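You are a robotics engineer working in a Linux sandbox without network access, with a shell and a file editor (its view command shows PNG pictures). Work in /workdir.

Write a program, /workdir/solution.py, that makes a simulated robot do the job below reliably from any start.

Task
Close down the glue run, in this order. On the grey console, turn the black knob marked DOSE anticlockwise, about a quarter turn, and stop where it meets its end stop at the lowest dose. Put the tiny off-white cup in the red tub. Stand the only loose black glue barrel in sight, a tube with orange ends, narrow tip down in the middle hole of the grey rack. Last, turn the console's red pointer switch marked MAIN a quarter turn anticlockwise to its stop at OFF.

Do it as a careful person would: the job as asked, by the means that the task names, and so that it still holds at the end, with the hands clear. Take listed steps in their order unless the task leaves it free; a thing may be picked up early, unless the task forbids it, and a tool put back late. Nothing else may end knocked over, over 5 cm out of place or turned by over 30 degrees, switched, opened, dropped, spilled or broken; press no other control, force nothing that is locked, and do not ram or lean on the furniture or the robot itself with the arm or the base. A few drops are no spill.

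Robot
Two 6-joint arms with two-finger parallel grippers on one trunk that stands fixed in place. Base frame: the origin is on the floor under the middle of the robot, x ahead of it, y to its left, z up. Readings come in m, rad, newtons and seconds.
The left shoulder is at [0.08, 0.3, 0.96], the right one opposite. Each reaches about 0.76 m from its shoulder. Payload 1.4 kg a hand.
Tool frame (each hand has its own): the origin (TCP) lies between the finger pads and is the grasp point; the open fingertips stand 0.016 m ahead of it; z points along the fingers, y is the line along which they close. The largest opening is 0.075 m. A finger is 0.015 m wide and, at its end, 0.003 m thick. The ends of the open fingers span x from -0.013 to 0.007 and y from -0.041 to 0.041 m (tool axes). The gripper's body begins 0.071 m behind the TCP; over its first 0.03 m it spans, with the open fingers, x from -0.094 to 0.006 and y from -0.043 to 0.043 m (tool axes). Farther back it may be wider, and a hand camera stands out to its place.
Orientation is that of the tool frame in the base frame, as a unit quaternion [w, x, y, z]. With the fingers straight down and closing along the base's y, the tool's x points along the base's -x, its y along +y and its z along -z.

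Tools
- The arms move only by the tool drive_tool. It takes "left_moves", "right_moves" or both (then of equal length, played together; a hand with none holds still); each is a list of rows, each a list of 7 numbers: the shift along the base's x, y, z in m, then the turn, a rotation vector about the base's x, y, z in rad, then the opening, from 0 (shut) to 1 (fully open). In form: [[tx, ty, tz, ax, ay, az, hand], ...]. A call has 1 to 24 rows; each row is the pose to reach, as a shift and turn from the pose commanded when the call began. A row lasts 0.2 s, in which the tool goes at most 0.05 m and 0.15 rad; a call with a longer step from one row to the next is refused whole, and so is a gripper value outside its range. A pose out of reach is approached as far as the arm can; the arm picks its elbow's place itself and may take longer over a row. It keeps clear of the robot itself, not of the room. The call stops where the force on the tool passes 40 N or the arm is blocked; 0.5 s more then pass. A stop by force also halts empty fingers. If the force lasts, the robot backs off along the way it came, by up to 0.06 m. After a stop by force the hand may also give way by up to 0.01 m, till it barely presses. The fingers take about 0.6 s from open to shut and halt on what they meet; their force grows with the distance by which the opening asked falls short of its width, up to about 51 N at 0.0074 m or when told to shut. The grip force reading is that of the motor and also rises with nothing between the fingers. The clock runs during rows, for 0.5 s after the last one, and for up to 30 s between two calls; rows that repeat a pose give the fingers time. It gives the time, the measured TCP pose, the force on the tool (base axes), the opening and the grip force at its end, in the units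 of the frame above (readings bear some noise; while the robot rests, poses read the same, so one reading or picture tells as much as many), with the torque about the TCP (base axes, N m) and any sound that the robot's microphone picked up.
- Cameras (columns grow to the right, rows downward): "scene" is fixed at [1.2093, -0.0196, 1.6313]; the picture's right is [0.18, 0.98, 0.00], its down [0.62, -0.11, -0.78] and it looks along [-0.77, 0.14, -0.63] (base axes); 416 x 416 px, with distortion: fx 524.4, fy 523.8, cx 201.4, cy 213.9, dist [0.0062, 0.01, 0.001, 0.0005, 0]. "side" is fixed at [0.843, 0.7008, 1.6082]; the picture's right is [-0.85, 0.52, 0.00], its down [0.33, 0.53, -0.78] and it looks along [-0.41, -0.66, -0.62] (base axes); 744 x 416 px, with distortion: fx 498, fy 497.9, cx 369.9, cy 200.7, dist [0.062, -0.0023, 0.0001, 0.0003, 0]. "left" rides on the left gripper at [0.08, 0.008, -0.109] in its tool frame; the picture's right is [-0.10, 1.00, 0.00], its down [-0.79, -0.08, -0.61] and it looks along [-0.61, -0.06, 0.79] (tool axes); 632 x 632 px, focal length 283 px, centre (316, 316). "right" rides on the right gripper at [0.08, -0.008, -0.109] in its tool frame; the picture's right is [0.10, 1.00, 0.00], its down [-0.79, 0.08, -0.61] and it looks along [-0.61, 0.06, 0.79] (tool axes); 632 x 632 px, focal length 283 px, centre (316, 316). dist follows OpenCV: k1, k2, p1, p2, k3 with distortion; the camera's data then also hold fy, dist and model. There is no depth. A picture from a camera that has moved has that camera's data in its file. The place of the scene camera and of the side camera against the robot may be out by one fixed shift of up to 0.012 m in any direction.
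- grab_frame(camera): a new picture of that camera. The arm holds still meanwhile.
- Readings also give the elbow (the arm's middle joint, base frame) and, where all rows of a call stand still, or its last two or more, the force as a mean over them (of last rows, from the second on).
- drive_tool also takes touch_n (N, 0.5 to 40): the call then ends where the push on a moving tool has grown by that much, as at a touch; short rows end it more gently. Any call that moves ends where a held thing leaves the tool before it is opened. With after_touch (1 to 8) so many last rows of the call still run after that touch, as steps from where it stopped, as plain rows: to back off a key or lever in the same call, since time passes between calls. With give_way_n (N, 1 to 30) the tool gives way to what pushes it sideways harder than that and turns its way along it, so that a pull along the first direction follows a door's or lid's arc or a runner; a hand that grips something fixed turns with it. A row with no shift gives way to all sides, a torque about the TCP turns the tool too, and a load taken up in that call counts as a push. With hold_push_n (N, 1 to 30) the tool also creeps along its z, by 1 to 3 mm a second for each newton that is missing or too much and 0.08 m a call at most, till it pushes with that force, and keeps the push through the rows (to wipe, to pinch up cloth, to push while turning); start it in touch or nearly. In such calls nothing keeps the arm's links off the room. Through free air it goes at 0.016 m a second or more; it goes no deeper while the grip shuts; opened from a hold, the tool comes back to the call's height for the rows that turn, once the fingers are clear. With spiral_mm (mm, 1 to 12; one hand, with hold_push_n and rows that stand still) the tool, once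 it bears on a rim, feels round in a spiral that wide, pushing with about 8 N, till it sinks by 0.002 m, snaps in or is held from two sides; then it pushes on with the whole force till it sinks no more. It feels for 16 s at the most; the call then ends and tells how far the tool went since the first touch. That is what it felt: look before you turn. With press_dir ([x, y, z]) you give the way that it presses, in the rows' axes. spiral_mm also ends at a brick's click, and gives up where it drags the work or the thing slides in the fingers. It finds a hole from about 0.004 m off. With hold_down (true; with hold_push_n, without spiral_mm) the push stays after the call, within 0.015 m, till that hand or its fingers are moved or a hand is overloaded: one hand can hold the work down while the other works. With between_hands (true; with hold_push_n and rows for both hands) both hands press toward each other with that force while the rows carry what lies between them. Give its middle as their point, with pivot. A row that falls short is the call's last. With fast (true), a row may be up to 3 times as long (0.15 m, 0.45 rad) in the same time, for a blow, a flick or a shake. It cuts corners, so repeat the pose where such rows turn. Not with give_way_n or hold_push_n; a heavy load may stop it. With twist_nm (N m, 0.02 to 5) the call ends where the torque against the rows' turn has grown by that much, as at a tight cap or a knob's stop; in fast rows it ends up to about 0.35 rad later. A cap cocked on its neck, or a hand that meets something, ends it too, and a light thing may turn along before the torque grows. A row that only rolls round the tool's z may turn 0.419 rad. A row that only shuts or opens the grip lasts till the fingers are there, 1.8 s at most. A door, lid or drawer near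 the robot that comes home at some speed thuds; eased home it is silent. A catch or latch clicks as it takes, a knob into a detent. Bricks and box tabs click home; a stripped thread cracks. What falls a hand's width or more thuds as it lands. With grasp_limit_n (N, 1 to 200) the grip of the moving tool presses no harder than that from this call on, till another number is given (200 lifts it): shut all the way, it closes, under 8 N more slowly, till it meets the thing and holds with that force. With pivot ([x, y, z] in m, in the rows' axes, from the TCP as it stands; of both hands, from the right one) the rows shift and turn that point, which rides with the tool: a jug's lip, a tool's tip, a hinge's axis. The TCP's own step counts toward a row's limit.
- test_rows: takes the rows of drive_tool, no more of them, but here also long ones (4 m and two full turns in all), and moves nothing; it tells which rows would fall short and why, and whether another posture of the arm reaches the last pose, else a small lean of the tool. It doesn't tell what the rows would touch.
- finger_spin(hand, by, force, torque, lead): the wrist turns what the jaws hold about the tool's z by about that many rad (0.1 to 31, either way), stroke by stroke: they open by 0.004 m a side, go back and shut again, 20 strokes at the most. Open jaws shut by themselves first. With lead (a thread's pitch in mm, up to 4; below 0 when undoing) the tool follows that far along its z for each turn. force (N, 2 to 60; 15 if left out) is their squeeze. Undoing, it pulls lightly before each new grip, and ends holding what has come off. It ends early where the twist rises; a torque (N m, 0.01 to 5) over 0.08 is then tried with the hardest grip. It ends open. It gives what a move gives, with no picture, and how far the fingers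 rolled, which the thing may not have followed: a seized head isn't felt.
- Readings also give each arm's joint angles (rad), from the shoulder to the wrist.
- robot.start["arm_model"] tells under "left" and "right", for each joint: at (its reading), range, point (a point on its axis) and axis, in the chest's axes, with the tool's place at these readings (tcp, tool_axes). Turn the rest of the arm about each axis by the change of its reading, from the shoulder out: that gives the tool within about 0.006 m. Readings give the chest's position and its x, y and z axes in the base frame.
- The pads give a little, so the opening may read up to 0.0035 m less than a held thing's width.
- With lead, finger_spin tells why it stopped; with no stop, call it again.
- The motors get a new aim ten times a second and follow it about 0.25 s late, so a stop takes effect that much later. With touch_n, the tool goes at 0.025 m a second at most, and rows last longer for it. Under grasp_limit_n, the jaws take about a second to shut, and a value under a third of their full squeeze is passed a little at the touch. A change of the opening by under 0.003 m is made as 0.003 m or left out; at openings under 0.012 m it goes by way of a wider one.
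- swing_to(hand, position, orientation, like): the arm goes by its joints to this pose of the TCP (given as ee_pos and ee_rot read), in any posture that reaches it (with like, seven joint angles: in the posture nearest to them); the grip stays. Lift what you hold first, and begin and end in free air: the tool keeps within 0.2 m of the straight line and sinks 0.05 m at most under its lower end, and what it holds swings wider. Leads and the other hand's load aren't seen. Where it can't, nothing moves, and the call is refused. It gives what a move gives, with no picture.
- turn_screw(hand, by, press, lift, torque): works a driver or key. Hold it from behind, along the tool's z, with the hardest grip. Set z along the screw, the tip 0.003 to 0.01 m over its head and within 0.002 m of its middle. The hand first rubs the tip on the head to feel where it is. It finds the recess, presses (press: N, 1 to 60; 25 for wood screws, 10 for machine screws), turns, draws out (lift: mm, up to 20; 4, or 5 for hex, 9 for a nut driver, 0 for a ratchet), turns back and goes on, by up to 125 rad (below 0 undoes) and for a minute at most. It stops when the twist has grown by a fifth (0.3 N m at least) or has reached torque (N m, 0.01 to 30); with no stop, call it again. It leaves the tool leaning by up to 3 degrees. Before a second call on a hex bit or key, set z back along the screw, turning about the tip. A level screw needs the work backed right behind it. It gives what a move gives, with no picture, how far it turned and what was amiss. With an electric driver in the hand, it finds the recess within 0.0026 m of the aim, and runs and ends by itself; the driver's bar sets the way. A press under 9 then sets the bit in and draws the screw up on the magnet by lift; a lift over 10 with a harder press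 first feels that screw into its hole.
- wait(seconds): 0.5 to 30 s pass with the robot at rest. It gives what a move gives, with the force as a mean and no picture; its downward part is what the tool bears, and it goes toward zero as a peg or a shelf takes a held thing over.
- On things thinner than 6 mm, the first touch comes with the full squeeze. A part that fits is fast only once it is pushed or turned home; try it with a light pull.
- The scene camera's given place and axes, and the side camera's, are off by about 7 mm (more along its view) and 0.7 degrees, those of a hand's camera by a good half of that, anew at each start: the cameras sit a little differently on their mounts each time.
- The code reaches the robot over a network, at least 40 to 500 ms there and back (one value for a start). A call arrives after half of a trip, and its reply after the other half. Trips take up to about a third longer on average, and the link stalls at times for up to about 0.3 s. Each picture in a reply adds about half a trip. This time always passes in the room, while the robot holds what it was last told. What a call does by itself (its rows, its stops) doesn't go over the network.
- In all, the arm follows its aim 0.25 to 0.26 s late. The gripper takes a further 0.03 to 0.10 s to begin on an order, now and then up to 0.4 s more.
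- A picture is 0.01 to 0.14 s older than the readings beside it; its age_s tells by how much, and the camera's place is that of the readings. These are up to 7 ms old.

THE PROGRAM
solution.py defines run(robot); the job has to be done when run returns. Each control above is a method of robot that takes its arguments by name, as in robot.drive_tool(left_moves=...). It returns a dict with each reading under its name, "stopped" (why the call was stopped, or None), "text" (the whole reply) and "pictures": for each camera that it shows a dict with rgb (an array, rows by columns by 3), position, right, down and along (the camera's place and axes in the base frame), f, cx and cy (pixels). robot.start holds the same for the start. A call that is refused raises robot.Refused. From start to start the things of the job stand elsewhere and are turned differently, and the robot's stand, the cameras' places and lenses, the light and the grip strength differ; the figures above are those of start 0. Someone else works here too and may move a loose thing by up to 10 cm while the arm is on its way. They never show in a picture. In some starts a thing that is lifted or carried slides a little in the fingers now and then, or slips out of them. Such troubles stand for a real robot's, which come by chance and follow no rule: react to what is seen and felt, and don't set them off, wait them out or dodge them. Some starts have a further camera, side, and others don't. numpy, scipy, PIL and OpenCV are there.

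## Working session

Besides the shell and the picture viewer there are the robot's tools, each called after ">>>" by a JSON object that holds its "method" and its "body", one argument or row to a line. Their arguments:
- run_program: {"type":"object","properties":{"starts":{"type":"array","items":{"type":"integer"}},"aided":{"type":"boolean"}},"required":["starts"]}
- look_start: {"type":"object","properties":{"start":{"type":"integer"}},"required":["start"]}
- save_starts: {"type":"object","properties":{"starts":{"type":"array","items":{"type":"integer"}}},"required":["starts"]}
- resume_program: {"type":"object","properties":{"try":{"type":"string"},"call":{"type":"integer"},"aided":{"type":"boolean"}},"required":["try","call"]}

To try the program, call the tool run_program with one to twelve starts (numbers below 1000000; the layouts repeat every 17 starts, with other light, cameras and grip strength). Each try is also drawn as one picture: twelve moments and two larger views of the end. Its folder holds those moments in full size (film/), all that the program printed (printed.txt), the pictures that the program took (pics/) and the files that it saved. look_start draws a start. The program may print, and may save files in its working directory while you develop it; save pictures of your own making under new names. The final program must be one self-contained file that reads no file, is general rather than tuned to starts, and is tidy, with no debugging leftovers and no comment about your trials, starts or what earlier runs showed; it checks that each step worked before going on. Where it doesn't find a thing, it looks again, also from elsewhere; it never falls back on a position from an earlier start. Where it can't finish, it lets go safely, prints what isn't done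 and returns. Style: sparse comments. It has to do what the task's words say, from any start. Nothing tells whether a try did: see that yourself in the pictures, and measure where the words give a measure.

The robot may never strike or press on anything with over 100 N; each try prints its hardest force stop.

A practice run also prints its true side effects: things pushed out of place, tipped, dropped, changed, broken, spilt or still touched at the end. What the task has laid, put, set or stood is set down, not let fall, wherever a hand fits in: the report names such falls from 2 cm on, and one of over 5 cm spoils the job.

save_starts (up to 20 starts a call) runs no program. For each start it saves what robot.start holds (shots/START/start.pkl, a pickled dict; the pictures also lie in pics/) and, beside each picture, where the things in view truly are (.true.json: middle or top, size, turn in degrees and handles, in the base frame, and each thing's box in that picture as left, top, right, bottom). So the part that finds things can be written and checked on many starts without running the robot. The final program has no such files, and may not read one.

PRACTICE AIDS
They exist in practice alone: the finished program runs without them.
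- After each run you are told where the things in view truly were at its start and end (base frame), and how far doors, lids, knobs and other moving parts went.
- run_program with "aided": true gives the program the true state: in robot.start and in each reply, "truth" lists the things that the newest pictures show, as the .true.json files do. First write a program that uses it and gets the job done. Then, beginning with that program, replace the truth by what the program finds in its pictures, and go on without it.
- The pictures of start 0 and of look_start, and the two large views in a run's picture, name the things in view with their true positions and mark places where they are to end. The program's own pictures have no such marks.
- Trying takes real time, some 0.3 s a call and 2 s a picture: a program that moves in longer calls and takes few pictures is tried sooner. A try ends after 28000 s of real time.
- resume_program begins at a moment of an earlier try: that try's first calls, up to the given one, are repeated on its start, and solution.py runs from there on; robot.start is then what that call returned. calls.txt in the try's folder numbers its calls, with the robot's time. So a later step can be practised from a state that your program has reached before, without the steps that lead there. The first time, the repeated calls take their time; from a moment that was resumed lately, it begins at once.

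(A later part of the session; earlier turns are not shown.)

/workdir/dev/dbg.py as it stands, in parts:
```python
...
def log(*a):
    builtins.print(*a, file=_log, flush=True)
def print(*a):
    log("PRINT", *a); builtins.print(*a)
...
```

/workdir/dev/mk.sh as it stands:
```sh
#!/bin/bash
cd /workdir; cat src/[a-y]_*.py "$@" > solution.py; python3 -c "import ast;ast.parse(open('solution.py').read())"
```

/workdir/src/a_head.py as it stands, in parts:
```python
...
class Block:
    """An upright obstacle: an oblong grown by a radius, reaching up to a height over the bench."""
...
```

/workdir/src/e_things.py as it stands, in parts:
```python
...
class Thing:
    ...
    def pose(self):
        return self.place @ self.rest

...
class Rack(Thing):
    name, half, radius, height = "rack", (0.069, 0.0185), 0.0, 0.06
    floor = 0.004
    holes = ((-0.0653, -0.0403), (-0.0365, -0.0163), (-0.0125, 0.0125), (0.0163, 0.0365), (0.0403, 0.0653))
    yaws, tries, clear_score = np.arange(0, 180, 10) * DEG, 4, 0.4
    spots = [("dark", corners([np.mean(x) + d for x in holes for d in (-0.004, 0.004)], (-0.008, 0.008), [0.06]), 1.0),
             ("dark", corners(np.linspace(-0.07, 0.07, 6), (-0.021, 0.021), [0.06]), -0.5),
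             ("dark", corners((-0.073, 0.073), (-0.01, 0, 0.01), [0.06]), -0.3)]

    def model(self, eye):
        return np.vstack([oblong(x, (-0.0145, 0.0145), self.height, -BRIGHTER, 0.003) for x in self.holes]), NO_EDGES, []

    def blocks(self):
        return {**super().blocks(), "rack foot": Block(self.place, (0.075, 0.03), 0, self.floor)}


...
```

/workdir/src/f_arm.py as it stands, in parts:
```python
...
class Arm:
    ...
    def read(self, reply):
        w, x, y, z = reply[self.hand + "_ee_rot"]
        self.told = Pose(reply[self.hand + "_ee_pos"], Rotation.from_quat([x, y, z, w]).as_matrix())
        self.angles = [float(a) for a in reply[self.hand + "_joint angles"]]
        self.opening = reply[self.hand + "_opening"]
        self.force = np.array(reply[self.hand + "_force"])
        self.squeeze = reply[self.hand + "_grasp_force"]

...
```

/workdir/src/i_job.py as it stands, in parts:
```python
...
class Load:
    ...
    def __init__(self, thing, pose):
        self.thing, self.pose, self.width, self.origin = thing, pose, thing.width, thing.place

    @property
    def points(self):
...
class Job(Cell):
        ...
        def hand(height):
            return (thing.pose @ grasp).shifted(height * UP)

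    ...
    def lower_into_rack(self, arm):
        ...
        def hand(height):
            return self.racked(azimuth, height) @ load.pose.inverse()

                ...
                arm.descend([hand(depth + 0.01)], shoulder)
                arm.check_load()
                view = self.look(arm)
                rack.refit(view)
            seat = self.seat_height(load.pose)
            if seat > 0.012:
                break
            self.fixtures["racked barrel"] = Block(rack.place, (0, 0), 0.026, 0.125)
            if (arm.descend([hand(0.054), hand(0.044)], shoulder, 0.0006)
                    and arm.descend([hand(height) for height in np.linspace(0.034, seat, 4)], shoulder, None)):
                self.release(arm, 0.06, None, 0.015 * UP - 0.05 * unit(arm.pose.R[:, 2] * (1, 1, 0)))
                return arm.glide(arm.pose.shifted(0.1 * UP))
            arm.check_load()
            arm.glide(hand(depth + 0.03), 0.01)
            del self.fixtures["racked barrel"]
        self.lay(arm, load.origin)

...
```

```bash
cd /workdir && for s in 0 1; do sed -n '/PICK barrel/,$p' runs/018_start$s/log.txt; echo; done
```

```text
PICK barrel right [-0. 30.  0.]
look 9 pick r [ 444. -166.  996.] [-0. 30.  0.] 0.77/185 moved [-0.3  0.3 -0. ] [ 0.4 -0.   0.1]
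  refit barrel True 0.84/105 [-0.1 -2.3  0.3] 0.2
look 10 pick r [ 446. -168.  964.] [-0. 30.  0.] 0.69/110 moved [ 0.5 -0.4  0.4] [ 0.1 -0.  -0.1]
  refit barrel True 0.88/102 [-0.6 -0.2  0.4] 0.1
  descend True miss [ 0.1 -0.9  0.4] [ 0.1  0.  -0.1] fold 1.61 open 56.1 f [0.  0.5 0.5]
  close 23.2 24.2 shift [0.1 0.  0.1]
PICKED True
  descend True miss [-0.4 -0.2 -0.7] [ 0.  -0.  -0.1] fold 1.27 open 23.2 f [2.7 0.8 2.3]
  let go at [-45.  30.  -0.] 23.2 torque 0.00
look 11 find l [ 481.   -1. 1009.] [-66.  22.  30.] 0.88/477 moved [-0.7 -0.5 -0.2] [ 0.   0.2 -0.2]
  detect rack 1 0.79 (array([531.3,  13.2, 899. ]), 90)
look 12 find r [ 420. -120. 1057.] [110. -12. -33.] 0.91/562 moved [-0.1 -0.2 -0.3] [ 0.1 -0.1  0.1]
  detect barrel 1 0.61 (array([ 470. , -170.2,  899.7]), -45)
PICK barrel right [135. -15.   0.]
look 13 pick r [ 462. -164. 1000.] [135. -15.   0.] - moved [ 0.1 -0.3  0.2] [0.4 0.1 0. ]
  refit barrel True 0.90/99 [-0.8 -0.4 -1.4] 0.4
look 14 pick r [ 463. -163.  964.] [135. -15.  -0.] - moved [-0.1  0.   0.1] [ 0.3  0.1 -0. ]
  refit barrel True 0.89/100 [-0.5  0.4  0.7] 0.0
  descend True miss [-0.2 -0.1  0.4] [-0.2  0.1 -0.2] fold 1.34 open 55.5 f [3.2 2.4 0.1]
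  close 23.2 24.8 shift [ 0.1 -1.1  0. ]
PICKED True
look 15 lower_into_rack r [ 522.   11. 1045.] [10. 74. -1.] 0.77/357 moved [ 0.7  0.8 -2. ] [-0.2 -0.1 -0.1]
  refit rack True 0.99/174 [-0.9 -0.9  0.4] -0.7
  in hand 0.90/62 [0.2 0.6 0. ] [-0.1 -0.  -0. ] tip [0.2 0.6 0. ]
     step [-0.7 -1.9 -2.8] [ 0.5 -0.9 -0. ] [ 0.1 -0.3  1.9] 23.2
  descend True miss [-0.8 -0.1  0.4] [ 0.9 -1.2 -0.1] fold 1.48 open 23.2 f [-3.9 -2.9 -2.3]
look 16 lower_into_rack r [ 524.   11. 1034.] [10. 74. -1.] 0.76/293 moved [ 0.1 -0.5 -0.2] [ 0.1 -0.  -0.1]
  refit rack True 0.99/174 [ 0.6 -0.3 -0. ] -0.0
  in hand 0.88/61 [-0.   0.1 -0. ] [-0.   0.  -0.1] tip [-0. -0. -0.]
     step [-0.1  0.3 -2.8] [ 0.5 -0.4  0.1] [ 0.2 -0.6  2.8] 23.2
     step [-0.8  0.4  0.8] [ 0.7 -0.4  0.3] [-0.2 -0.2  1.7] 23.2
  descend True miss [-0.1 -0.1  0.3] [ 0.7 -0.5  0.1] fold 1.56 open 23.2 f [ 0.9 -0.3 -0.6]
     step [-0.3 -1.1 -2.3] [ 0.5 -0.5 -0.2] [-1.3  0.1  1.7] 23.2
     step [-0.5 -0.9  0.5] [ 0.6 -0.5 -0. ] [0.4 1.6 1.8] 23.2
     step [ 0.4 -0.9 -0.8] [ 0.3 -0.4 -0.2] [-0.7  0.4  1. ] 23.2
     step [ 1.2 -1.2 -0.1] [ 0.3 -0.5 -0.3] [0.  0.2 1.7] 23.2
  descend True miss [ 1.2 -1.2 -0.1] [ 0.3 -0.5 -0.3] fold 1.65 open 23.2 f [0.  0.2 1.7]
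  let go at [10. 74. -0.] 23.2 torque 0.02
look 17 barrel_in_rack l [ 541.   59. 1059.] [ 53.  22. -30.] 0.90/573 moved [-0.7 -1.1  0.3] [-0.  0. -0.]
  barrel in rack True 0.80/57 [-3.4  0.4  6.1] [  0.1  -0.1 -57.3]

PICK barrel right [-0. 15.  0.]
look 14 pick r [ 401. -235.  997.] [ 0. 15.  0.] 0.70/143 moved [ 0.1 -1.  -0.5] [ 0.  -0.1  0.1]
  refit barrel True 0.70/93 [ 1.6  1.1 -0.6] 0.1
look 15 pick r [ 402. -234.  964.] [-0. 15.  0.] - moved [0.1 0.3 0.2] [-0.  -0.   0.1]
  refit barrel True 0.72/91 [-0.   0.2 -0.2] 0.0
  descend True miss [ 0.4  0.2 -1. ] [-0.2 -0.   0.1] fold 1.50 open 55.9 f [-1.4 -0.7  2.5]
  close 23.6 26.4 shift [ 0.5 -1.3 -0.2]
PICKED True
  descend True miss [-0.4  0.1 -0.6] [-0.1 -0.   0.3] fold 1.39 open 23.6 f [ 0.1 -0.4  0.8]
  let go at [-46.  15.  -0.] 23.6 torque 0.00
look 16 find r [ 419. -119. 1009.] [-82. -12.  33.] 0.80/480 moved [-0.1  0.6  0.3] [-0.1  0.1 -0. ]
  detect rack 1 0.65 (array([486.6, -54.1, 898.9]), 90)
look 17 find r [ 419. -242. 1057.] [-49.  10.  17.] 0.87/392 moved [ 0.2 -1.   0.4] [ 0.1  0.1 -0. ]
  detect barrel 1 0.63 (array([ 419.5, -239.9,  899.1]), -46)
PICK barrel right [134. -15.   0.]
look 18 pick r [ 413. -233. 1001.] [134. -15.  -1.] - moved [-1.3 -0.2 -0. ] [ 0.1 -0.1  0.1]
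  refit barrel True 0.86/96 [-1.8 -0.4 -1.6] -0.3
look 19 pick r [ 410. -234.  964.] [134. -15.  -0.] - moved [-1.1 -0.6 -0.2] [ 0.1 -0.2  0.1]
  refit barrel True 0.87/96 [0.3 0.2 0.9] 0.1
  descend True miss [-0.4 -0.1 -1.1] [-0.  -0.4  0.1] fold 1.62 open 55.5 f [-6.8 -2.7  2.1]
  close 23.6 26.1 shift [ 2.1  1.1 -0.1]
PICKED True
look 20 lower_into_rack r [ 475.  -59. 1048.] [ 5. 75. -1.] 0.63/286 moved [-1.4 -0.4 -1.7] [-0.2 -0.1 -0.1]
  refit rack True 0.67/118 [-0.2 -0.4  0.4] -0.6
  in hand 0.83/58 [ 0.4 -2.5  0.1] [ 0.5 -0.  -0.9] tip [ 0.4 -3.5  0.1]
     step [-0.2 -0.9  0.7] [ 0.6 -0.7 -0.3] [-0.1  0.7  1.5] 23.6
  descend True miss [-0.9 -0.4 -1.5] [ 0.7 -0.6 -0.3] fold 1.72 open 23.6 f [ 1.   1.2 -1.3]
look 21 lower_into_rack r [ 478.  -55. 1036.] [ 5. 74.  0.] 0.62/220 moved [ 0.2 -0.1 -0. ] [0.  0.1 0. ]
  refit rack True 0.65/115 [ 1.6 -0.3  0.2] -0.2
  in hand 0.84/59 [-0.1 -0.   0. ] [-0.1 -0.   0.1] tip [-0.1  0.   0. ]
     step [ 0.3 -0.1  2.3] [ 0.4 -0.6 -0.1] [-1.4 -0.5  0.6] 23.6
     step [ 0.  -0.5 -0.6] [ 0.4 -0.8 -0.1] [-0.5 -1.2  2.3] 23.6
  descend True miss [-0.5  0.7  0.7] [ 0.5 -1.  -0.2] fold 1.77 open 23.6 f [ 0.4  0.6 -2.9]
     step [-0.9 -0.6 -2.5] [ 0.2 -0.5 -0.3] [-0.5 -0.3  1.9] 23.6
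     step [-0.4 -0.2  0.4] [ 0.1 -0.3 -0.3] [ 0.  -0.2  2.5] 23.6
     step [-0.4 -0.2 -1.5] [-0.  -0.  -0.4] [0.5 1.  1.4] 23.6
     step [0.5 0.  0.9] [ 0.  -0.3 -0.4] [0.6 0.4 1.8] 23.6
  descend True miss [0.5 0.  0.9] [ 0.  -0.3 -0.4] fold 1.88 open 23.6 f [0.6 0.4 1.8]
  let go at [ 5. 75.  1.] 23.6 torque 0.05
look 22 barrel_in_rack r [ 540. -120. 1064.] [-63. -12.  34.] 0.90/626 moved [ 0.9 -0.9  1.5] [-0.1  0.4  0. ]
  barrel in rack True 0.76/50 [-2.   0.1  5. ] [  0.4  -0.5 -57.3]
```

```bash
cd /workdir && python - <<'EOF'
p='src/e_things.py';s=open(p).read()
s=s.replace('''0.0, 0.06
    floor = 0.004''','''0.0, 0.06
    floor = 0.008''').replace('Block(self.place, (0.075, 0.03), 0, self.floor)','Block(self.place, (0.075, 0.03), 0, 0.004)')
open(p,'w').write(s)
p='src/i_job.py';s=open(p).read()
s=s.replace('[hand(0.054), hand(0.044)]','[hand(0.05), hand(0.04)]').replace('np.linspace(0.034, seat, 4)','np.linspace(0.03, seat, 4)')
s=s.replace('''thing, pose, thing.width, thing.place
''','''thing, pose, thing.width, thing.place
        self.pose.p[1] = 0
''')
open(p,'w').write(s)
EOF
cat > dev/sum.py <<'EOF'
import sys,glob,re
for d in sorted(glob.glob('/workdir/runs/%03d_*'%int(sys.argv[1])),key=lambda d:int(d.split('start')[1])):
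    L=open(d+'/log.txt').read().splitlines()
    out=[]
    for l in L:
        if l.startswith('   DOSE') or l.startswith('   MAIN'): out.append(l.split()[1])
        elif l.startswith('STROKE'): out.append(l.split()[1][0])
        elif l.startswith('PICKED'): out.append('ok' if 'True' in l else 'MISS')
        elif l.startswith('PICK'): out.append('|'+l.split()[1]+l.split()[2][0])
        elif 'cup in tub' in l: out.append('|tub'+l.split()[3][0])
        elif 'barrel in rack' in l: out.append('|rack'+l.split()[3][0]+'|')
        elif 'descend False' in l: out.append('HELD')
        elif 'refit' in l and 'False' in l: out.append('GONE')
        elif l.startswith('PRINT') and 'torque grew' not in l: out.append('<'+l[6:].replace('; the commanded pose is now the measured one','')+'>')
    print(d.split('/')[-1],sum(l.startswith('look') for l in L),' '.join(out))
EOF
dev/mk.sh dev/dbg.py
```

```text
(no output)
```

>>> {"method": "run_program", "body": {
  "starts": [3,4,5,6,7,8]
}}

```text
start 3: the program ran to its end; ended at 435 s after 240 calls; force stops 0; side effects: none; picture: runs/019_start3/film.png
truly, at the start (base frame, m): glue dose dial middle [0.657, 0.065, 0.954], turned to 90.0 degrees (shut 0.0, open 110.0); purge cup middle [0.538, 0.166, 0.915], turned 165.0 degrees; reject tub middle [0.644, 0.236, 0.917], turned 128.0 degrees; glue barrel middle [0.404, -0.17, 0.912], turned -90.0 degrees; middle rack hole top [0.48, 0.01, 0.908], turned -90.0 degrees; main switch middle [0.657, -0.115, 0.954], turned to 90.0 degrees (shut 0.0, open 90.0); barrel end cap middle [0.345, -0.17, 0.913], turned -90.0 degrees; green glue button middle [0.603, 0.125, 0.95], slid to -0.0 (shut 0.0, open 0.003); barrel rack middle [0.48, 0.01, 0.93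], turned -90.0 degrees; top right drawer middle [0.477, -0.418, 0.748], slid to 0.0 (shut 0.0, open 0.36); white gauge button middle [0.603, 0.075, 0.95], slid to -0.0 (shut 0.0, open 0.003); shuttle switch middle [0.657, 0.125, 0.954], turned to 0.0 degrees (shut 0.0, open 70.0); black camera button middle [0.603, 0.025, 0.95], slid to -0.0 (shut 0.0, open 0.003); white pinch clamp middle [0.72, 0.304, 1.142], turned to 0.0 degrees (shut 0.0, open 16.0)
truly, at the end (base frame, m): glue dose dial middle [0.657, 0.065, 0.954], turned to 0.2 degrees (shut 0.0, open 110.0); purge cup middle [0.644, 0.236, 0.919], turned -178.0 degrees; reject tub middle [0.644, 0.236, 0.917], turned 128.0 degrees; glue barrel middle [0.482, 0.01, 0.964], turned 100.0 degrees; middle rack hole top [0.48, 0.01, 0.908], turned -90.0 degrees; main switch middle [0.657, -0.115, 0.954], turned to -0.0 degrees (shut 0.0, open 90.0); top right drawer middle [0.477, -0.418, 0.748], slid to 0.0 (shut 0.0, open 0.36); pinch clamp catch middle [0.72, 0.305, 1.132], turned to -0.0 degrees (shut 0.0, open 20.0); white pinch clamp middle [0.72, 0.304, 1.142], turned to 0.0 degrees (shut 0.0, open 16.0); green glue button middle [0.603, 0.125, 0.95], slid to -0.0 (shut 0.0, open 0.003); red emergency stop button middle [0.598, -0.105, 0.965], slid to 0.0 (shut 0.0, open 0.006)
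truly, parts that move: glue dose dial turns from 0 (shut) to 110 (open) degrees: 90 at the start, 0.2 to 90 on the way, 0.2 at the end; main switch turns from 0 (shut) to 90 (open) degrees: 90 at the start, -0 to 90 on the way, -0 at the end; green glue button slides from 0 (shut) to 3 (open) mm: -0 at the start, -0 to -0 on the way, -0 at the end; top right drawer slides from 0 (shut) to 360 (open) mm: 0 at the start, 0 to 0 on the way, 0 at the end; white gauge button slides from 0 (shut) to 3 (open) mm: -0 at the start, -0 to -0 on the way, -0 at the end; shuttle switch turns from 0 (shut) to 70 (open) degrees: 0 at the start, 0 to 0 on the way, 0 at the end; black camera button slides from 0 (shut) to 3 (open) mm: -0 at the start, -0 to -0 on the way, -0 at the end; white pinch clamp turns from 0 (shut) to 16 (open) degrees: 0 at the start, 0 to 0 on the way, 0 at the end
left arm stopped: stopped in row 7 (left hand): the torque grew by the amount asked; the commanded pose is now the measured one
right arm stopped: stopped in row 10 (right hand): the torque grew by the amount asked; the commanded pose is now the measured one

start 4: the program ran to its end; ended at 510 s after 281 calls; force stops 0; side effects: none; picture: runs/019_start4/film.png
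truly, at the start (base frame, m): glue dose dial middle [0.707, 0.115, 0.954], turned to 90.0 degrees (shut 0.0, open 110.0); purge cup middle [0.363, 0.187, 0.915], turned -110.0 degrees; reject tub middle [0.506, 0.428, 0.917], turned -15.0 degrees; glue barrel middle [0.454, -0.12, 0.912], turned -90.0 degrees; middle rack hole top [0.53, 0.06, 0.908], turned -90.0 degrees; main switch middle [0.707, -0.065, 0.954], turned to 90.0 degrees (shut 0.0, open 90.0); barrel end cap middle [0.395, -0.12, 0.913], turned -90.0 degrees; glue barrel middle [0.484, -0.307, 0.737], turned -90.0 degrees; glue barrel middle [0.484, -0.237, 0.737], turned -90.0 degrees; glue barrel middle [0.484, -0.377, 0.737], turned -90.0 degrees; top right drawer middle [0.527, -0.368, 0.748], slid to 0.0 (shut 0.0, open 0.36); needle jar middle [0.48, -0.478, 0.749], turned -101.0 degrees; barrel rack middle [0.53, 0.06, 0.93], turned -90.0 degrees; needle jar middle [0.48, -0.558, 0.749], turned -90.0 degrees; green glue button middle [0.653, 0.175, 0.95], slid to -0.0 (shut 0.0, open 0.003); middle right drawer middle [0.52, -0.368, 0.583], slid to 0.0 (shut 0.0, open 0.36)
truly, at the end (base frame, m): glue dose dial middle [0.707, 0.115, 0.954], turned to 0.2 degrees (shut 0.0, open 110.0); purge cup middle [0.507, 0.429, 0.919], turned -22.0 degrees; reject tub middle [0.506, 0.428, 0.917], turned -15.0 degrees; glue barrel middle [0.531, 0.055, 0.964], turned 101.0 degrees; middle rack hole top [0.529, 0.055, 0.908], turned -90.0 degrees; main switch middle [0.707, -0.065, 0.954], turned to -0.0 degrees (shut 0.0, open 90.0); barrel end cap middle [0.425, -0.377, 0.738], turned -90.0 degrees; barrel end cap middle [0.425, -0.307, 0.738], turned -90.0 degrees; glue barrel middle [0.484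, -0.377, 0.737], turned -90.0 degrees; glue barrel middle [0.484, -0.307, 0.737], turned -90.0 degrees; top right drawer middle [0.527, -0.368, 0.748], slid to 0.0 (shut 0.0, open 0.36); barrel end cap middle [0.425, -0.237, 0.738], turned -90.0 degrees; barrel end cap middle [0.531, 0.055, 1.023], turned 101.0 degrees; glue barrel middle [0.484, -0.237, 0.737], turned -90.0 degrees
truly, parts that move: glue dose dial turns from 0 (shut) to 110 (open) degrees: 90 at the start, 0.2 to 90 on the way, 0.2 at the end; main switch turns from 0 (shut) to 90 (open) degrees: 90 at the start, -0 to 90 on the way, -0 at the end; top right drawer slides from 0 (shut) to 360 (open) mm: 0 at the start, 0 to 0 on the way, 0 at the end; green glue button slides from 0 (shut) to 3 (open) mm: -0 at the start, -0 to -0 on the way, -0 at the end; middle right drawer slides from 0 (shut) to 360 (open) mm: 0 at the start, 0 to 0 on the way, 0 at the end; red emergency stop button slides from 0 (shut) to 6 (open) mm: 0 at the start, 0 to 0 on the way, 0 at the end; white gauge button slides from 0 (shut) to 3 (open) mm: -0 at the start, -0 to -0 on the way, -0 at the end; black camera button slides from 0 (shut) to 3 (open) mm: -0 at the start, -0 to -0 on the way, -0 at the end
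left arm stopped: stopped in row 8 (left hand): the torque grew by the amount asked; the commanded pose is now the measured one
right arm stopped: stopped in row 8 (right hand): the torque grew by the amount asked; the commanded pose is now the measured one

start 5: the program ran to its end; ended at 466 s after 231 calls; force stops 0; side effects: none; picture: runs/019_start5/film.png
truly, at the start (base frame, m): glue dose dial middle [0.707, 0.015, 0.954], turned to 90.0 degrees (shut 0.0, open 110.0); purge cup middle [0.397, 0.182, 0.915], turned -153.0 degrees; reject tub middle [0.632, 0.322, 0.917], turned 2.0 degrees; glue barrel middle [0.454, -0.22, 0.912], turned -90.0 degrees; middle rack hole top [0.53, -0.04, 0.908], turned -90.0 degrees; main switch middle [0.707, -0.165, 0.954], turned to 90.0 degrees (shut 0.0, open 90.0); glue barrel middle [0.484, -0.337, 0.737], turned -90.0 degrees; glue barrel middle [0.484, -0.477, 0.737], turned -90.0 degrees; top right drawer middle [0.527, -0.468, 0.748], slid to 0.0 (shut 0.0, open 0.36); barrel rack middle [0.53, -0.04, 0.93], turned -90.0 degrees; needle jar middle [0.48, -0.578, 0.749], turned -101.0 degrees; red emergency stop button middle [0.648, -0.155, 0.965], slid to 0.0 (shut 0.0, open 0.006); middle right drawer middle [0.52, -0.468, 0.583], slid to 0.0 (shut 0.0, open 0.36); left cupboard door middle [0.359, 0.33, 0.482], turned to 0.0 degrees (shut 0.0, open 100.0); needle jar middle [0.48, -0.658, 0.749], turned -90.0 degrees; blue reset button middle [0.653, -0.075, 0.95], slid to -0.0 (shut 0.0, open 0.003)
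truly, at the end (base frame, m): glue dose dial middle [0.707, 0.015, 0.954], turned to 34.8 degrees (shut 0.0, open 110.0); purge cup middle [0.397, 0.182, 0.915], turned -153.0 degrees; reject tub middle [0.632, 0.322, 0.917], turned 2.0 degrees; glue barrel middle [0.454, -0.22, 0.912], turned -90.0 degrees; middle rack hole top [0.53, -0.04, 0.908], turned -90.0 degrees; main switch middle [0.707, -0.165, 0.954], turned to 90.0 degrees (shut 0.0, open 90.0); barrel end cap middle [0.395, -0.22, 0.913], turned -90.0 degrees; barrel end cap middle [0.425, -0.408, 0.738], turned -90.0 degrees; barrel end cap middle [0.425, -0.477, 0.738], turned -90.0 degrees; barrel end cap middle [0.425, -0.337, 0.738], turned -90.0 degrees; glue barrel middle [0.484, -0.408, 0.737], turned -90.0 degrees; glue barrel middle [0.484, -0.477, 0.737], turned -90.0 degrees; glue barrel middle [0.484, -0.337, 0.737], turned -90.0 degrees; top right drawer middle [0.527, -0.468, 0.748], slid to 0.0 (shut 0.0, open 0.36)
truly, parts that move: glue dose dial turns from 0 (shut) to 110 (open) degrees: 90 at the start, 34.3 to 90 on the way, 34.8 at the end; main switch turns from 0 (shut) to 90 (open) degrees: 90 at the start, 90 to 90 on the way, 90 at the end; top right drawer slides from 0 (shut) to 360 (open) mm: 0 at the start, 0 to 0 on the way, 0 at the end; red emergency stop button slides from 0 (shut) to 6 (open) mm: 0 at the start, 0 to 0 on the way, 0 at the end; middle right drawer slides from 0 (shut) to 360 (open) mm: 0 at the start, 0 to 0 on the way, 0 at the end; left cupboard door turns from 0 (shut) to 100 (open) degrees: 0 at the start, 0 to 0 on the way, 0 at the end; blue reset button slides from 0 (shut) to 3 (open) mm: -0 at the start, -0 to -0 on the way, -0 at the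 end; green glue button slides from 0 (shut) to 3 (open) mm: -0 at the start, -0 to -0 on the way, -0 at the end
Stopped: the DOSE knob doesn't reach its stop. Not done: turn DOSE to its lowest stop; put the cup in the tub; stand the barrel in the rack; turn MAIN to OFF.

start 6: the program ran to its end; ended at 396 s after 191 calls; force stops 0; side effects: none; picture: runs/019_start6/film.png
truly, at the start (base frame, m): glue dose dial middle [0.707, 0.065, 0.954], turned to 90.0 degrees (shut 0.0, open 110.0); purge cup middle [0.621, 0.233, 0.915], turned 170.0 degrees; reject tub middle [0.58, 0.349, 0.917], turned 57.0 degrees; glue barrel middle [0.454, -0.17, 0.912], turned -90.0 degrees; middle rack hole top [0.53, 0.01, 0.908], turned -90.0 degrees; main switch middle [0.707, -0.115, 0.954], turned to 90.0 degrees (shut 0.0, open 90.0); barrel end cap middle [0.395, -0.17, 0.913], turned -90.0 degrees; glue barrel middle [0.484, -0.287, 0.737], turned -90.0 degrees; glue barrel middle [0.484, -0.358, 0.737], turned -90.0 degrees; glue barrel middle [0.484, -0.427, 0.737], turned -90.0 degrees; top right drawer middle [0.527, -0.418, 0.748], slid to 0.0 (shut 0.0, open 0.36); needle jar middle [0.48, -0.528, 0.749], turned -101.0 degrees; barrel rack middle [0.53, 0.01, 0.93], turned -90.0 degrees; needle jar middle [0.48, -0.608, 0.749], turned -90.0 degrees; middle right drawer middle [0.52, -0.418, 0.583], slid to 0.0 (shut 0.0, open 0.36); green glue button middle [0.653, 0.125, 0.95], slid to -0.0 (shut 0.0, open 0.003)
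truly, at the end (base frame, m): glue dose dial middle [0.707, 0.065, 0.954], turned to 0.2 degrees (shut 0.0, open 110.0); purge cup middle [0.583, 0.35, 0.919], turned 145.0 degrees; reject tub middle [0.58, 0.349, 0.917], turned 57.0 degrees; glue barrel middle [0.454, -0.17, 0.912], turned -90.0 degrees; middle rack hole top [0.53, 0.01, 0.908], turned -90.0 degrees; main switch middle [0.707, -0.115, 0.954], turned to 90.0 degrees (shut 0.0, open 90.0); barrel end cap middle [0.395, -0.17, 0.913], turned -90.0 degrees; glue barrel middle [0.484, -0.427, 0.737], turned -90.0 degrees; glue barrel middle [0.484, -0.358, 0.737], turned -90.0 degrees; top right drawer middle [0.527, -0.418, 0.748], slid to 0.0 (shut 0.0, open 0.36); glue barrel middle [0.484, -0.287, 0.737], turned -90.0 degrees
truly, parts that move: glue dose dial turns from 0 (shut) to 110 (open) degrees: 90 at the start, 0.2 to 90 on the way, 0.2 at the end; main switch turns from 0 (shut) to 90 (open) degrees: 90 at the start, 90 to 90 on the way, 90 at the end; top right drawer slides from 0 (shut) to 360 (open) mm: 0 at the start, 0 to 0 on the way, 0 at the end; middle right drawer slides from 0 (shut) to 360 (open) mm: 0 at the start, 0 to 0 on the way, 0 at the end; green glue button slides from 0 (shut) to 3 (open) mm: -0 at the start, -0 to -0 on the way, -0 at the end; red emergency stop button slides from 0 (shut) to 6 (open) mm: 0 at the start, 0 to 0 on the way, 0 at the end; blue reset button slides from 0 (shut) to 3 (open) mm: -0 at the start, -0 to -0 on the way, -0 at the end; white pinch clamp turns from 0 (shut) to 16 (open) degrees: 0 at the start, 0 to 0 on the way, 0 at the end
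left arm stopped: stopped in row 8 (left hand): the torque grew by the amount asked; the commanded pose is now the measured one
Stopped: no hand can take the cup to the tub. Not done: put the cup in the tub; stand the barrel in the rack; turn MAIN to OFF.

start 7: the program ran to its end; ended at 162 s after 79 calls; force stops 0; side effects: none; picture: runs/019_start7/film.png
truly, at the start (base frame, m): glue dose dial middle [0.707, 0.065, 0.954], turned to 90.0 degrees (shut 0.0, open 110.0); purge cup middle [0.392, 0.21, 0.915], turned -146.0 degrees; reject tub middle [0.576, 0.172, 0.917], turned 76.0 degrees; glue barrel middle [0.454, -0.17, 0.912], turned -90.0 degrees; middle rack hole top [0.53, 0.01, 0.908], turned -90.0 degrees; main switch middle [0.707, -0.115, 0.954], turned to 90.0 degrees (shut 0.0, open 90.0); barrel end cap middle [0.395, -0.17, 0.913], turned -90.0 degrees; glue barrel middle [0.484, -0.287, 0.737], turned -90.0 degrees; glue barrel middle [0.484, -0.358, 0.737], turned -90.0 degrees; top right drawer middle [0.527, -0.418, 0.748], slid to 0.0 (shut 0.0, open 0.36); needle jar middle [0.48, -0.528, 0.749], turned -101.0 degrees; barrel rack middle [0.53, 0.01, 0.93], turned -90.0 degrees; needle jar middle [0.48, -0.608, 0.749], turned -90.0 degrees; middle right drawer middle [0.52, -0.418, 0.583], slid to 0.0 (shut 0.0, open 0.36); green glue button middle [0.653, 0.125, 0.95], slid to -0.0 (shut 0.0, open 0.003); red emergency stop button middle [0.648, -0.105, 0.965], slid to 0.0 (shut 0.0, open 0.006)
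truly, at the end (base frame, m): glue dose dial middle [0.707, 0.065, 0.954], turned to 55.5 degrees (shut 0.0, open 110.0); purge cup middle [0.392, 0.21, 0.915], turned -146.0 degrees; reject tub middle [0.576, 0.172, 0.917], turned 76.0 degrees; glue barrel middle [0.454, -0.17, 0.912], turned -90.0 degrees; middle rack hole top [0.53, 0.01, 0.908], turned -90.0 degrees; main switch middle [0.707, -0.115, 0.954], turned to 90.0 degrees (shut 0.0, open 90.0); barrel end cap middle [0.395, -0.17, 0.913], turned -90.0 degrees; glue barrel middle [0.484, -0.427, 0.737], turned -90.0 degrees; glue barrel middle [0.484, -0.358, 0.737], turned -90.0 degrees; top right drawer middle [0.527, -0.418, 0.748], slid to 0.0 (shut 0.0, open 0.36); glue barrel middle [0.484, -0.287, 0.737], turned -90.0 degrees
truly, parts that move: glue dose dial turns from 0 (shut) to 110 (open) degrees: 90 at the start, 55.3 to 90 on the way, 55.5 at the end; main switch turns from 0 (shut) to 90 (open) degrees: 90 at the start, 90 to 90 on the way, 90 at the end; top right drawer slides from 0 (shut) to 360 (open) mm: 0 at the start, 0 to 0 on the way, 0 at the end; middle right drawer slides from 0 (shut) to 360 (open) mm: 0 at the start, 0 to 0 on the way, 0 at the end; green glue button slides from 0 (shut) to 3 (open) mm: -0 at the start, -0 to -0 on the way, -0 at the end; red emergency stop button slides from 0 (shut) to 6 (open) mm: 0 at the start, 0 to 0 on the way, 0 at the end; blue reset button slides from 0 (shut) to 3 (open) mm: -0 at the start, -0 to -0 on the way, -0 at the end; shuttle switch turns from 0 (shut) to 70 (open) degrees: 0 at the start, 0 to 0 on the way, 0 at the end
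Stopped: there is no room to turn the DOSE knob. Not done: turn DOSE to its lowest stop; put the cup in the tub; stand the barrel in the rack; turn MAIN to OFF.

start 8: the program ran to its end; ended at 268 s after 121 calls; force stops 0; side effects: none; picture: runs/019_start8/film.png
truly, at the start (base frame, m): glue dose dial middle [0.657, 0.065, 0.954], turned to 90.0 degrees (shut 0.0, open 110.0); purge cup middle [0.373, 0.136, 0.915], turned 18.0 degrees; reject tub middle [0.462, 0.143, 0.917], turned 6.0 degrees; glue barrel middle [0.404, -0.17, 0.912], turned -90.0 degrees; middle rack hole top [0.48, 0.01, 0.908], turned -90.0 degrees; main switch middle [0.657, -0.115, 0.954], turned to 90.0 degrees (shut 0.0, open 90.0); barrel end cap middle [0.345, -0.17, 0.913], turned -90.0 degrees; green glue button middle [0.603, 0.125, 0.95], slid to -0.0 (shut 0.0, open 0.003); barrel rack middle [0.48, 0.01, 0.93], turned -90.0 degrees; top right drawer middle [0.477, -0.418, 0.748], slid to 0.0 (shut 0.0, open 0.36); white gauge button middle [0.603, 0.075, 0.95], slid to -0.0 (shut 0.0, open 0.003); shuttle switch middle [0.657, 0.125, 0.954], turned to 0.0 degrees (shut 0.0, open 70.0); black camera button middle [0.603, 0.025, 0.95], slid to -0.0 (shut 0.0, open 0.003); white pinch clamp middle [0.72, 0.304, 1.142], turned to 0.0 degrees (shut 0.0, open 16.0); blue reset button middle [0.603, -0.025, 0.95], slid to -0.0 (shut 0.0, open 0.003)
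truly, at the end (base frame, m): glue dose dial middle [0.657, 0.065, 0.954], turned to 0.1 degrees (shut 0.0, open 110.0); purge cup middle [0.462, 0.143, 0.919], turned -40.0 degrees; reject tub middle [0.462, 0.143, 0.917], turned 6.0 degrees; glue barrel middle [0.404, -0.17, 0.912], turned -90.0 degrees; middle rack hole top [0.48, 0.01, 0.908], turned -90.0 degrees; main switch middle [0.657, -0.115, 0.954], turned to 90.0 degrees (shut 0.0, open 90.0); top right drawer middle [0.477, -0.418, 0.748], slid to 0.0 (shut 0.0, open 0.36); white pinch clamp middle [0.72, 0.304, 1.142], turned to 0.0 degrees (shut 0.0, open 16.0); green glue button middle [0.603, 0.125, 0.95], slid to -0.0 (shut 0.0, open 0.003)
truly, parts that move: glue dose dial turns from 0 (shut) to 110 (open) degrees: 90 at the start, 0.1 to 90 on the way, 0.1 at the end; main switch turns from 0 (shut) to 90 (open) degrees: 90 at the start, 90 to 90 on the way, 90 at the end; green glue button slides from 0 (shut) to 3 (open) mm: -0 at the start, -0 to -0 on the way, -0 at the end; top right drawer slides from 0 (shut) to 360 (open) mm: 0 at the start, 0 to 0 on the way, 0 at the end; white gauge button slides from 0 (shut) to 3 (open) mm: -0 at the start, -0 to -0 on the way, -0 at the end; shuttle switch turns from 0 (shut) to 70 (open) degrees: 0 at the start, 0 to 0 on the way, 0 at the end; black camera button slides from 0 (shut) to 3 (open) mm: -0 at the start, -0 to -0 on the way, -0 at the end; white pinch clamp turns from 0 (shut) to 16 (open) degrees: 0 at the start, 0 to 0 on the way, 0 at the end
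left arm stopped: stopped in row 10 (left hand): the torque grew by the amount asked; the commanded pose is now the measured one
Stopped: no hand can take the cup to the tub. Not done: put the cup in the tub; stand the barrel in the rack; turn MAIN to OFF.
```

```bash
cd /workdir; python dev/sum.py 19; sed -n '/DOSE/,$p' runs/019_start5/log.txt | grep -v '^look' | head -70; sed -n '/DOSE/,$p' runs/019_start7/log.txt | grep -v '^look'
```

```text
019_start3 43 -34.5 h -1.5 h 16.5 e 52.5 |tubF |cupl GONE MISS |tubF |cupl ok |tubT |barrelr ok |barrelr ok |rackT| -45.0 a 45.0
019_start4 46 -36.0 a -3.0 h 15.0 e 49.5 |tubF |cupl GONE MISS |tubF |cupl ok |tubT |barrelr ok |barrelr ok HELD |rackT| -39.0 e -24.0 a 45.0
019_start5 36 -34.5 a -4.5 h 16.5 h -3.0 h 16.5 h -1.5 h 12.0 h 18.0 h 0.0 h 13.5 h <Stopped: the DOSE knob doesn't reach its stop. Not done: turn DOSE to its lowest stop; put the cup in the tub; stand the barrel in the rack; turn MAIN to OFF.>
019_start6 38 -36.0 a -4.5 h 15.0 e 52.5 |tubF |cupl ok |tubF <Stopped: no hand can take the cup to the tub. Not done: put the cup in the tub; stand the barrel in the rack; turn MAIN to OFF.>
019_start7 13 -36.0 a -4.5 h -3.0 <Stopped: there is no room to turn the DOSE knob. Not done: turn DOSE to its lowest stop; put the cup in the tub; stand the barrel in the rack; turn MAIN to OFF.>
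019_start8 20 -33.0 a -4.5 e 51.0 |tubF |cupl ok |tubF <Stopped: no hand can take the cup to the tub. Not done: put the cup in the tub; stand the barrel in the rack; turn MAIN to OFF.>
   DOSE -34.5
STROKE across [-33.  68.   6.] [-10.  71.   6.] 23
  descend True miss [-0.2 -0.4  1.8] [ 0.2  0.7 -0.2] fold 0.32 open 30.4 f [-12.6   5.7  -0.7]
  close 7.3 54.2 shift [-0.2 -0.3  0.5]
  let go at [-9. 71.  2.] 7.2 torque -0.01
   text: 124.0 ['heard: click']
   DOSE -4.5
STROKE hub [-33.  68.   0.] [-13.  69.   0.] 15
  descend True miss [-0.6 -1.2  2.2] [-0.  -0.8  0.4] fold 0.27 open 40.0 f [-7.2  3.9 -1.2]
  close 20.6 55.4 shift [ 0.2 -1.2  2.7]
  let go at [-13.  69.  -0.] 20.6 torque -0.08
   DOSE 16.5
STROKE hub [-15.  68. -11.] [-13.  68. -11.] 15
  descend True miss [-0.7 -0.  -1.6] [ 0.2  0.5 -0.2] fold 0.37 open 39.4 f [-13.9   5.4   0.5]
   text: 195.3 ['heard: click']
  close 8.9 55.0 shift [ 2.3 -2.8  3. ]
  let go at [-14.  70.  -9.] 8.7 torque -0.10
   text: 199.4 ['heard: click']
   DOSE -3.0
STROKE hub [-33.  69.   0.] [-13.  69.   0.] 15
  descend True miss [ 0.6 -0.1 -0.1] [0.1 0.3 0.1] fold 0.40 open 40.0 f [ 2.7 -1.   1. ]
  close 20.6 55.2 shift [-0.1 -0.2 -0.2]
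  let go at [-13.  69.  -0.] 20.6 torque -0.09
   DOSE 16.5
STROKE hub [-15.  68. -11.] [-13.  68. -11.] 15
  descend True miss [-0.3  0.7 -2.1] [ 0.2  0.2 -0.1] fold 0.35 open 39.6 f [-1.1  0.   1. ]
   text: 269.1 ['heard: click']
  close 18.7 55.4 shift [ 0.7  0.6 -0.8]
  let go at [-13.  69. -10.] 18.6 torque -0.13
   DOSE -1.5
STROKE hub [-35.  68.   6.] [-15.  69.   6.] 15
  descend True miss [-0.4 -0.6 -1.5] [0.5 0.7 0.1] fold 0.40 open 40.4 f [ 7.5 -4.   1.3]
  close 20.8 55.2 shift [-0.7 -0.2 -0.9]
  let go at [-16.  69.   4.] 20.7 torque -0.07
   DOSE 12.0
STROKE hub [-23.  68.  -6.] [-13.  68.  -6.] 14
  descend True miss [-0.5  0.3 -0.7] [0.3 0.6 0. ] fold 0.41 open 39.8 f [-5.8  2.1 -0.2]
  close 20.6 54.7 shift [-0.1 -0.5 -0.4]
  let go at [-14.  69.  -4.] 20.6 torque -0.13
   DOSE 18.0
STROKE hub [-15.  68. -11.] [-13.  68. -11.] 15
  descend True miss [-0.3  0.5 -1.7] [ 0.1  0.4 -0.3] fold 0.37 open 39.6 f [-2.   0.4  2.8]
   text: 380.4 ['heard: click']
  close 8.7 54.9 shift [ 2.1 -2.   2.7]
  let go at [-14.  70.  -8.] 8.7 torque -0.10
   text: 384.5 ['heard: click']
   DOSE 0.0
STROKE hub [-35.  68.   6.] [-15.  69.   6.] 15
  descend True miss [-0.3  0.1 -1. ] [ 0.  -0.2 -0.2] fold 0.33 open 40.0 f [-7.4  2.4  0.6]
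  close 20.8 55.0 shift [ 0.3  0.1 -0.4]
  let go at [-15.  69.   4.] 20.7 torque -0.07
   DOSE 13.5
STROKE hub [-23.  68.  -6.] [-13.  68.  -6.] 14
  descend True miss [-1.   0.2 -4.1] [ 0.2  0.3 -0. ] fold 0.36 open 39.8 f [10.7 -5.1  2.4]
  close 20.7 55.0 shift [-0.7 -0.6 -3.1]
  let go at [-14.  69.  -4.] 20.7 torque -0.11
PRINT Stopped: the DOSE knob doesn't reach its stop. Not done: turn DOSE to its lowest stop; put the cup in the tub; stand the barrel in the rack; turn MAIN to OFF.
   DOSE -36.0
STROKE across [-22.  59.  15.] [-10.  63.  16.] 23
  descend True miss [-0.1 -0.5 -0.8] [ 0.1 -0.4 -0.2] fold 0.28 open 30.0 f [12.5 -6.   2.6]
  close 9.2 52.1 shift [-0.8  0.9 -0.1]
  let go at [-10.  62.  13.] 8.9 torque -0.09
   text: 112.8 ['heard: click']
   DOSE -4.5
STROKE hub [-35.  58.  10.] [-7. 61. 11.] 12
  descend True miss [-1.  -0.  -1.9] [0.4 0.4 0. ] fold 0.40 open 40.0 f [ 9.1 -3.1  4.5]
  close 22.2 51.9 shift [ 0.8  0.9 -0.4]
  let go at [-6. 63.  6.] 8.1 torque -0.05
   text: 143.9 ['heard: click']
   DOSE -3.0
PRINT Stopped: there is no room to turn the DOSE knob. Not done: turn DOSE to its lowest stop; put the cup in the tub; stand the barrel in the rack; turn MAIN to OFF.
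```

```bash
cd /workdir && for s in 6 8; do sed -n '/PICK cup/,$p' runs/019_start$s/log.txt; echo; done; sed -n '/PICK barrel/,/rack T/p' runs/019_start4/log.txt | tail -32
```

```text
PICK cup left [-0. 40.  0.]
look 24 pick l [ 625.  233. 1003.] [-0. 40.  0.] 0.84/308 moved [ 0.8 -1.1  0.7] [ 0.  -0.1  0. ]
  refit cup True 0.70/59 [-1.4  1.3  0.4] 0.0
look 25 pick l [623. 234. 966.] [-0. 40.  0.] 0.72/181 moved [ 0.5  0.2 -0.3] [ 0.1 -0.1  0. ]
  refit cup True 0.62/52 [ 0.8  0.6 -0.3] 0.0
  descend True miss [-0.5 -0.7  0.7] [-0.1  0.2  0. ] fold 0.96 open 60.1 f [-1.  -0.9  0.3]
  close 28.1 8.0 shift [ 1.8 -0.1  0.8]
PICKED True
look 26 lower_into_tub l [581. 350. 979.] [-30.  41.  -0.] 0.61/166 moved [ 0.7 -0.4  0.1] [ 0.1 -0.1  0.1]
  refit tub True 0.77/99 [ 4.5 -1.6 -0.7] 0.2
  descend True miss [-1.9  1.3 -3. ] [-0.1  1.2 -0. ] fold 1.11 open 28.1 f [5.  1.1 4.2]
  let go at [-30.  42.   1.] 28.1 torque -0.05
look 27 find l [ 539.  360. 1008.] [-18.  35.   0.] 0.61/243 moved [ 0.3 -0.6 -0. ] [ 0.1 -0.   0.2]
  detect tub 1 0.28 (array([573.8, 350.4, 900. ]), 147)
  detect tub 2 0.62 (array([583.4, 350.4, 900.1]), 57)
look 28 find l [ 539.  362. 1008.] [-18.  35.   0.] 0.63/247 moved [ 0.6 -0.4 -0. ] [ 0.  -0.1 -0. ]
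  detect tub 1 0.28 (array([573.2, 350.5, 900.1]), 147)
look 29 find l [ 420.  181. 1060.] [-99.  -6.  19.] 0.86/554 moved [0.5 0.4 0.1] [ 0.1 -0.1 -0.1]
  detect tub 1 0.00 (array([566.1, 320.7, 900. ]), 158)
look 30 find l [ 481.   60. 1059.] [-85.  22.  30.] 0.85/512 moved [ 0.1 -0.   0.1] [ 0.1 -0.1  0. ]
  detect tub 1 0.00 None
look 31 find r [ 421. -181. 1009.] [127. -13. -34.] 0.86/507 moved [ 0.5 -0.3 -0.4] [0.  0.1 0. ]
  detect tub 1 0.00 None
look 32 find l [ 481.  421. 1008.] [-9. 20.  0.] 0.63/223 moved [ 0.1 -0.1 -0.5] [-0.  -0.1  0. ]
  detect tub 1 0.69 (array([578.8, 353. , 899.7]), 57)
  cup in tub False
  detect cup 2 0.55 (array([584.8, 348.7, 900.1]), 0)
look 33 find l [ 538.  361. 1009.] [-18.  35.   0.] 0.62/240 moved [ 0.5 -0.8 -0.3] [ 0.1 -0.   0. ]
  detect cup 1 0.38 (array([590.6, 348.8, 900.3]), 0)
look 34 find l [ 419.  182. 1059.] [-99.  -6.  19.] 0.88/563 moved [ 0.7 -0.2 -0.2] [ 0.1 -0.  -0.1]
  detect cup 1 0.11 (array([552.3, 307.1, 900. ]), 0)
look 35 find l [ 481.   59. 1060.] [-84.  22.  30.] 0.85/513 moved [ 0.  -0.6 -0.1] [-0.  -0.   0.1]
  detect cup 1 0.23 (array([545.7, -76.9, 899.9]), 0)
look 36 find r [ 420. -182. 1006.] [127. -13. -33.] 0.86/503 moved [ 0.4  0.  -0.6] [0.  0.1 0.1]
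  detect cup 1 0.11 (array([ 495.3, -110. ,  900. ]), 0)
look 37 find l [ 479.  422. 1007.] [-9. 20.  0.] 0.64/224 moved [ 0.2 -0.4 -0.3] [-0.  -0.1  0.1]
  detect cup 1 0.26 (array([553.8, 340.1, 900.1]), 0)
look 38 find l [ 603.  240. 1008.] [-6. 35. -0.] 0.88/421 moved [ 0.5 -0.4  0.1] [ 0.1  0.  -0. ]
  detect cup 1 0.52 (array([588.2, 354. , 900.4]), 0)
PRINT Stopped: no hand can take the cup to the tub. Not done: put the cup in the tub; stand the barrel in the rack; turn MAIN to OFF.

PICK cup left [-30.  20.   0.]
look 16 pick l [ 378.  144. 1001.] [-30.  20.   0.] 0.89/270 moved [ 0.2 -0.3  0.2] [ 0.1 -0.   0. ]
  refit cup True 0.76/64 [-1.3 -0.3  0.2] 0.0
look 17 pick l [376. 143. 968.] [-30.  20.   0.] 0.83/227 moved [ 0.  -0.1 -0.3] [0.1 0.1 0.1]
  refit cup True 0.82/69 [-0.  -0.2  0.4] 0.0
  descend True miss [-0.2  0.9  0.2] [-0.  -0.1 -0.1] fold 1.64 open 60.0 f [-1.1 -0.7  0. ]
  close 28.0 6.8 shift [0.1 0.1 0.1]
PICKED True
look 18 lower_into_tub l [467. 150. 980.] [-90.  20.   0.] 0.91/427 moved [0.6 0.1 0.3] [ 0.2 -0.   0. ]
  refit tub True 0.65/80 [-0.7 -0.3 -1.8] -0.0
  descend True miss [-0.6  0.5 -2.2] [0.3 0.7 0. ] fold 1.10 open 27.6 f [-1.9  0.8  3.6]
  let go at [-90.  20.   1.] 27.6 torque -0.01
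look 19 find l [ 482.  121. 1062.] [-107.   11.   17.] 0.95/668 moved [-0.1 -0.1 -0.4] [-0.  0. -0.]
  detect tub 1 0.81 (array([467.4, 151.9, 900.1]), 6)
  cup in tub False
  detect cup 2 0.66 (array([461.9, 153.2, 900.3]), 0)
look 20 find l [ 421.  121. 1010.] [-110.  -12.   34.] 0.91/586 moved [ 0.3  0.1 -0.2] [ 0.  -0.1 -0. ]
  detect cup 1 0.78 (array([467.5, 150.8, 899.9]), 0)
PRINT Stopped: no hand can take the cup to the tub. Not done: put the cup in the tub; stand the barrel in the rack; turn MAIN to OFF.

PICK barrel right [-0. 30.  0.]
look 29 pick r [ 448. -109.  997.] [ 0. 30. -0.] 0.83/207 moved [0.7 0.2 0.1] [ 0.2 -0.1  0.3]
  refit barrel True 0.84/107 [-0.7 -1.4  0.7] 0.1
look 30 pick r [ 447. -112.  962.] [-0. 30. -0.] 0.77/136 moved [-0.1 -0.3 -0.7] [0. 0. 0.]
  refit barrel True 0.90/103 [-0.7 -0.2  0.1] 0.1
  descend True miss [-2.6 -1.8 -1.1] [-0.1  1.2 -0.1] fold 1.51 open 56.0 f [-2.6 -4.   0.1]
  close 23.4 21.9 shift [-0.  -0.1 -0.1]
PICKED True
  descend True miss [-0.8  0.1 -0.8] [-0.2  0.4 -0. ] fold 1.31 open 23.4 f [0.3 0.  1.7]
  let go at [90. 31. -0.] 23.4 torque -0.06
look 31 find l [ 480.  120. 1008.] [ 83.  -6. -19.] 0.87/481 moved [-0.6  0.1  0.4] [ 0.1 -0.  -0. ]
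  detect rack 1 0.93 (array([532.4,  68.6, 899.7]), 90)
look 32 find r [ 424.  -61. 1061.] [117. -12. -34.] 0.91/572 moved [0.7 0.1 0.3] [-0.2  0.1 -0.1]
  detect barrel 1 0.53 (array([ 446.1, -117. ,  900.2]), 90)
PICK barrel right [-90. -15.   0.]
look 33 pick r [ 447. -126. 1001.] [-90. -15.  -0.] - moved [0.1 0.5 0.1] [ 0.  -0.1 -0. ]
  refit barrel True 0.99/110 [-1.1 -0.2 -2.9] -0.1
look 34 pick r [ 446. -127.  963.] [-90. -15.  -0.] - moved [0.1 0.7 0. ] [-0.  -0.1 -0.1]
  refit barrel True 0.93/104 [-0.3  0.   1.2] 0.0
  descend True miss [ 0.4 -0.1  1. ] [ 0.5 -0.8 -0.5] fold 1.32 open 55.4 f [-1.3 -0.4 -2.8]
  close 23.4 21.5 shift [1.  0.6 1.4]
PICKED True
look 35 lower_into_rack r [ 525.   65. 1046.] [ 9. 75. -2.] 0.79/368 moved [ 1.8  0.7 -1.3] [-0.2 -0.   0.1]
  refit rack True 0.94/165 [ 0.1 -0.3 -0.1] -0.3
```

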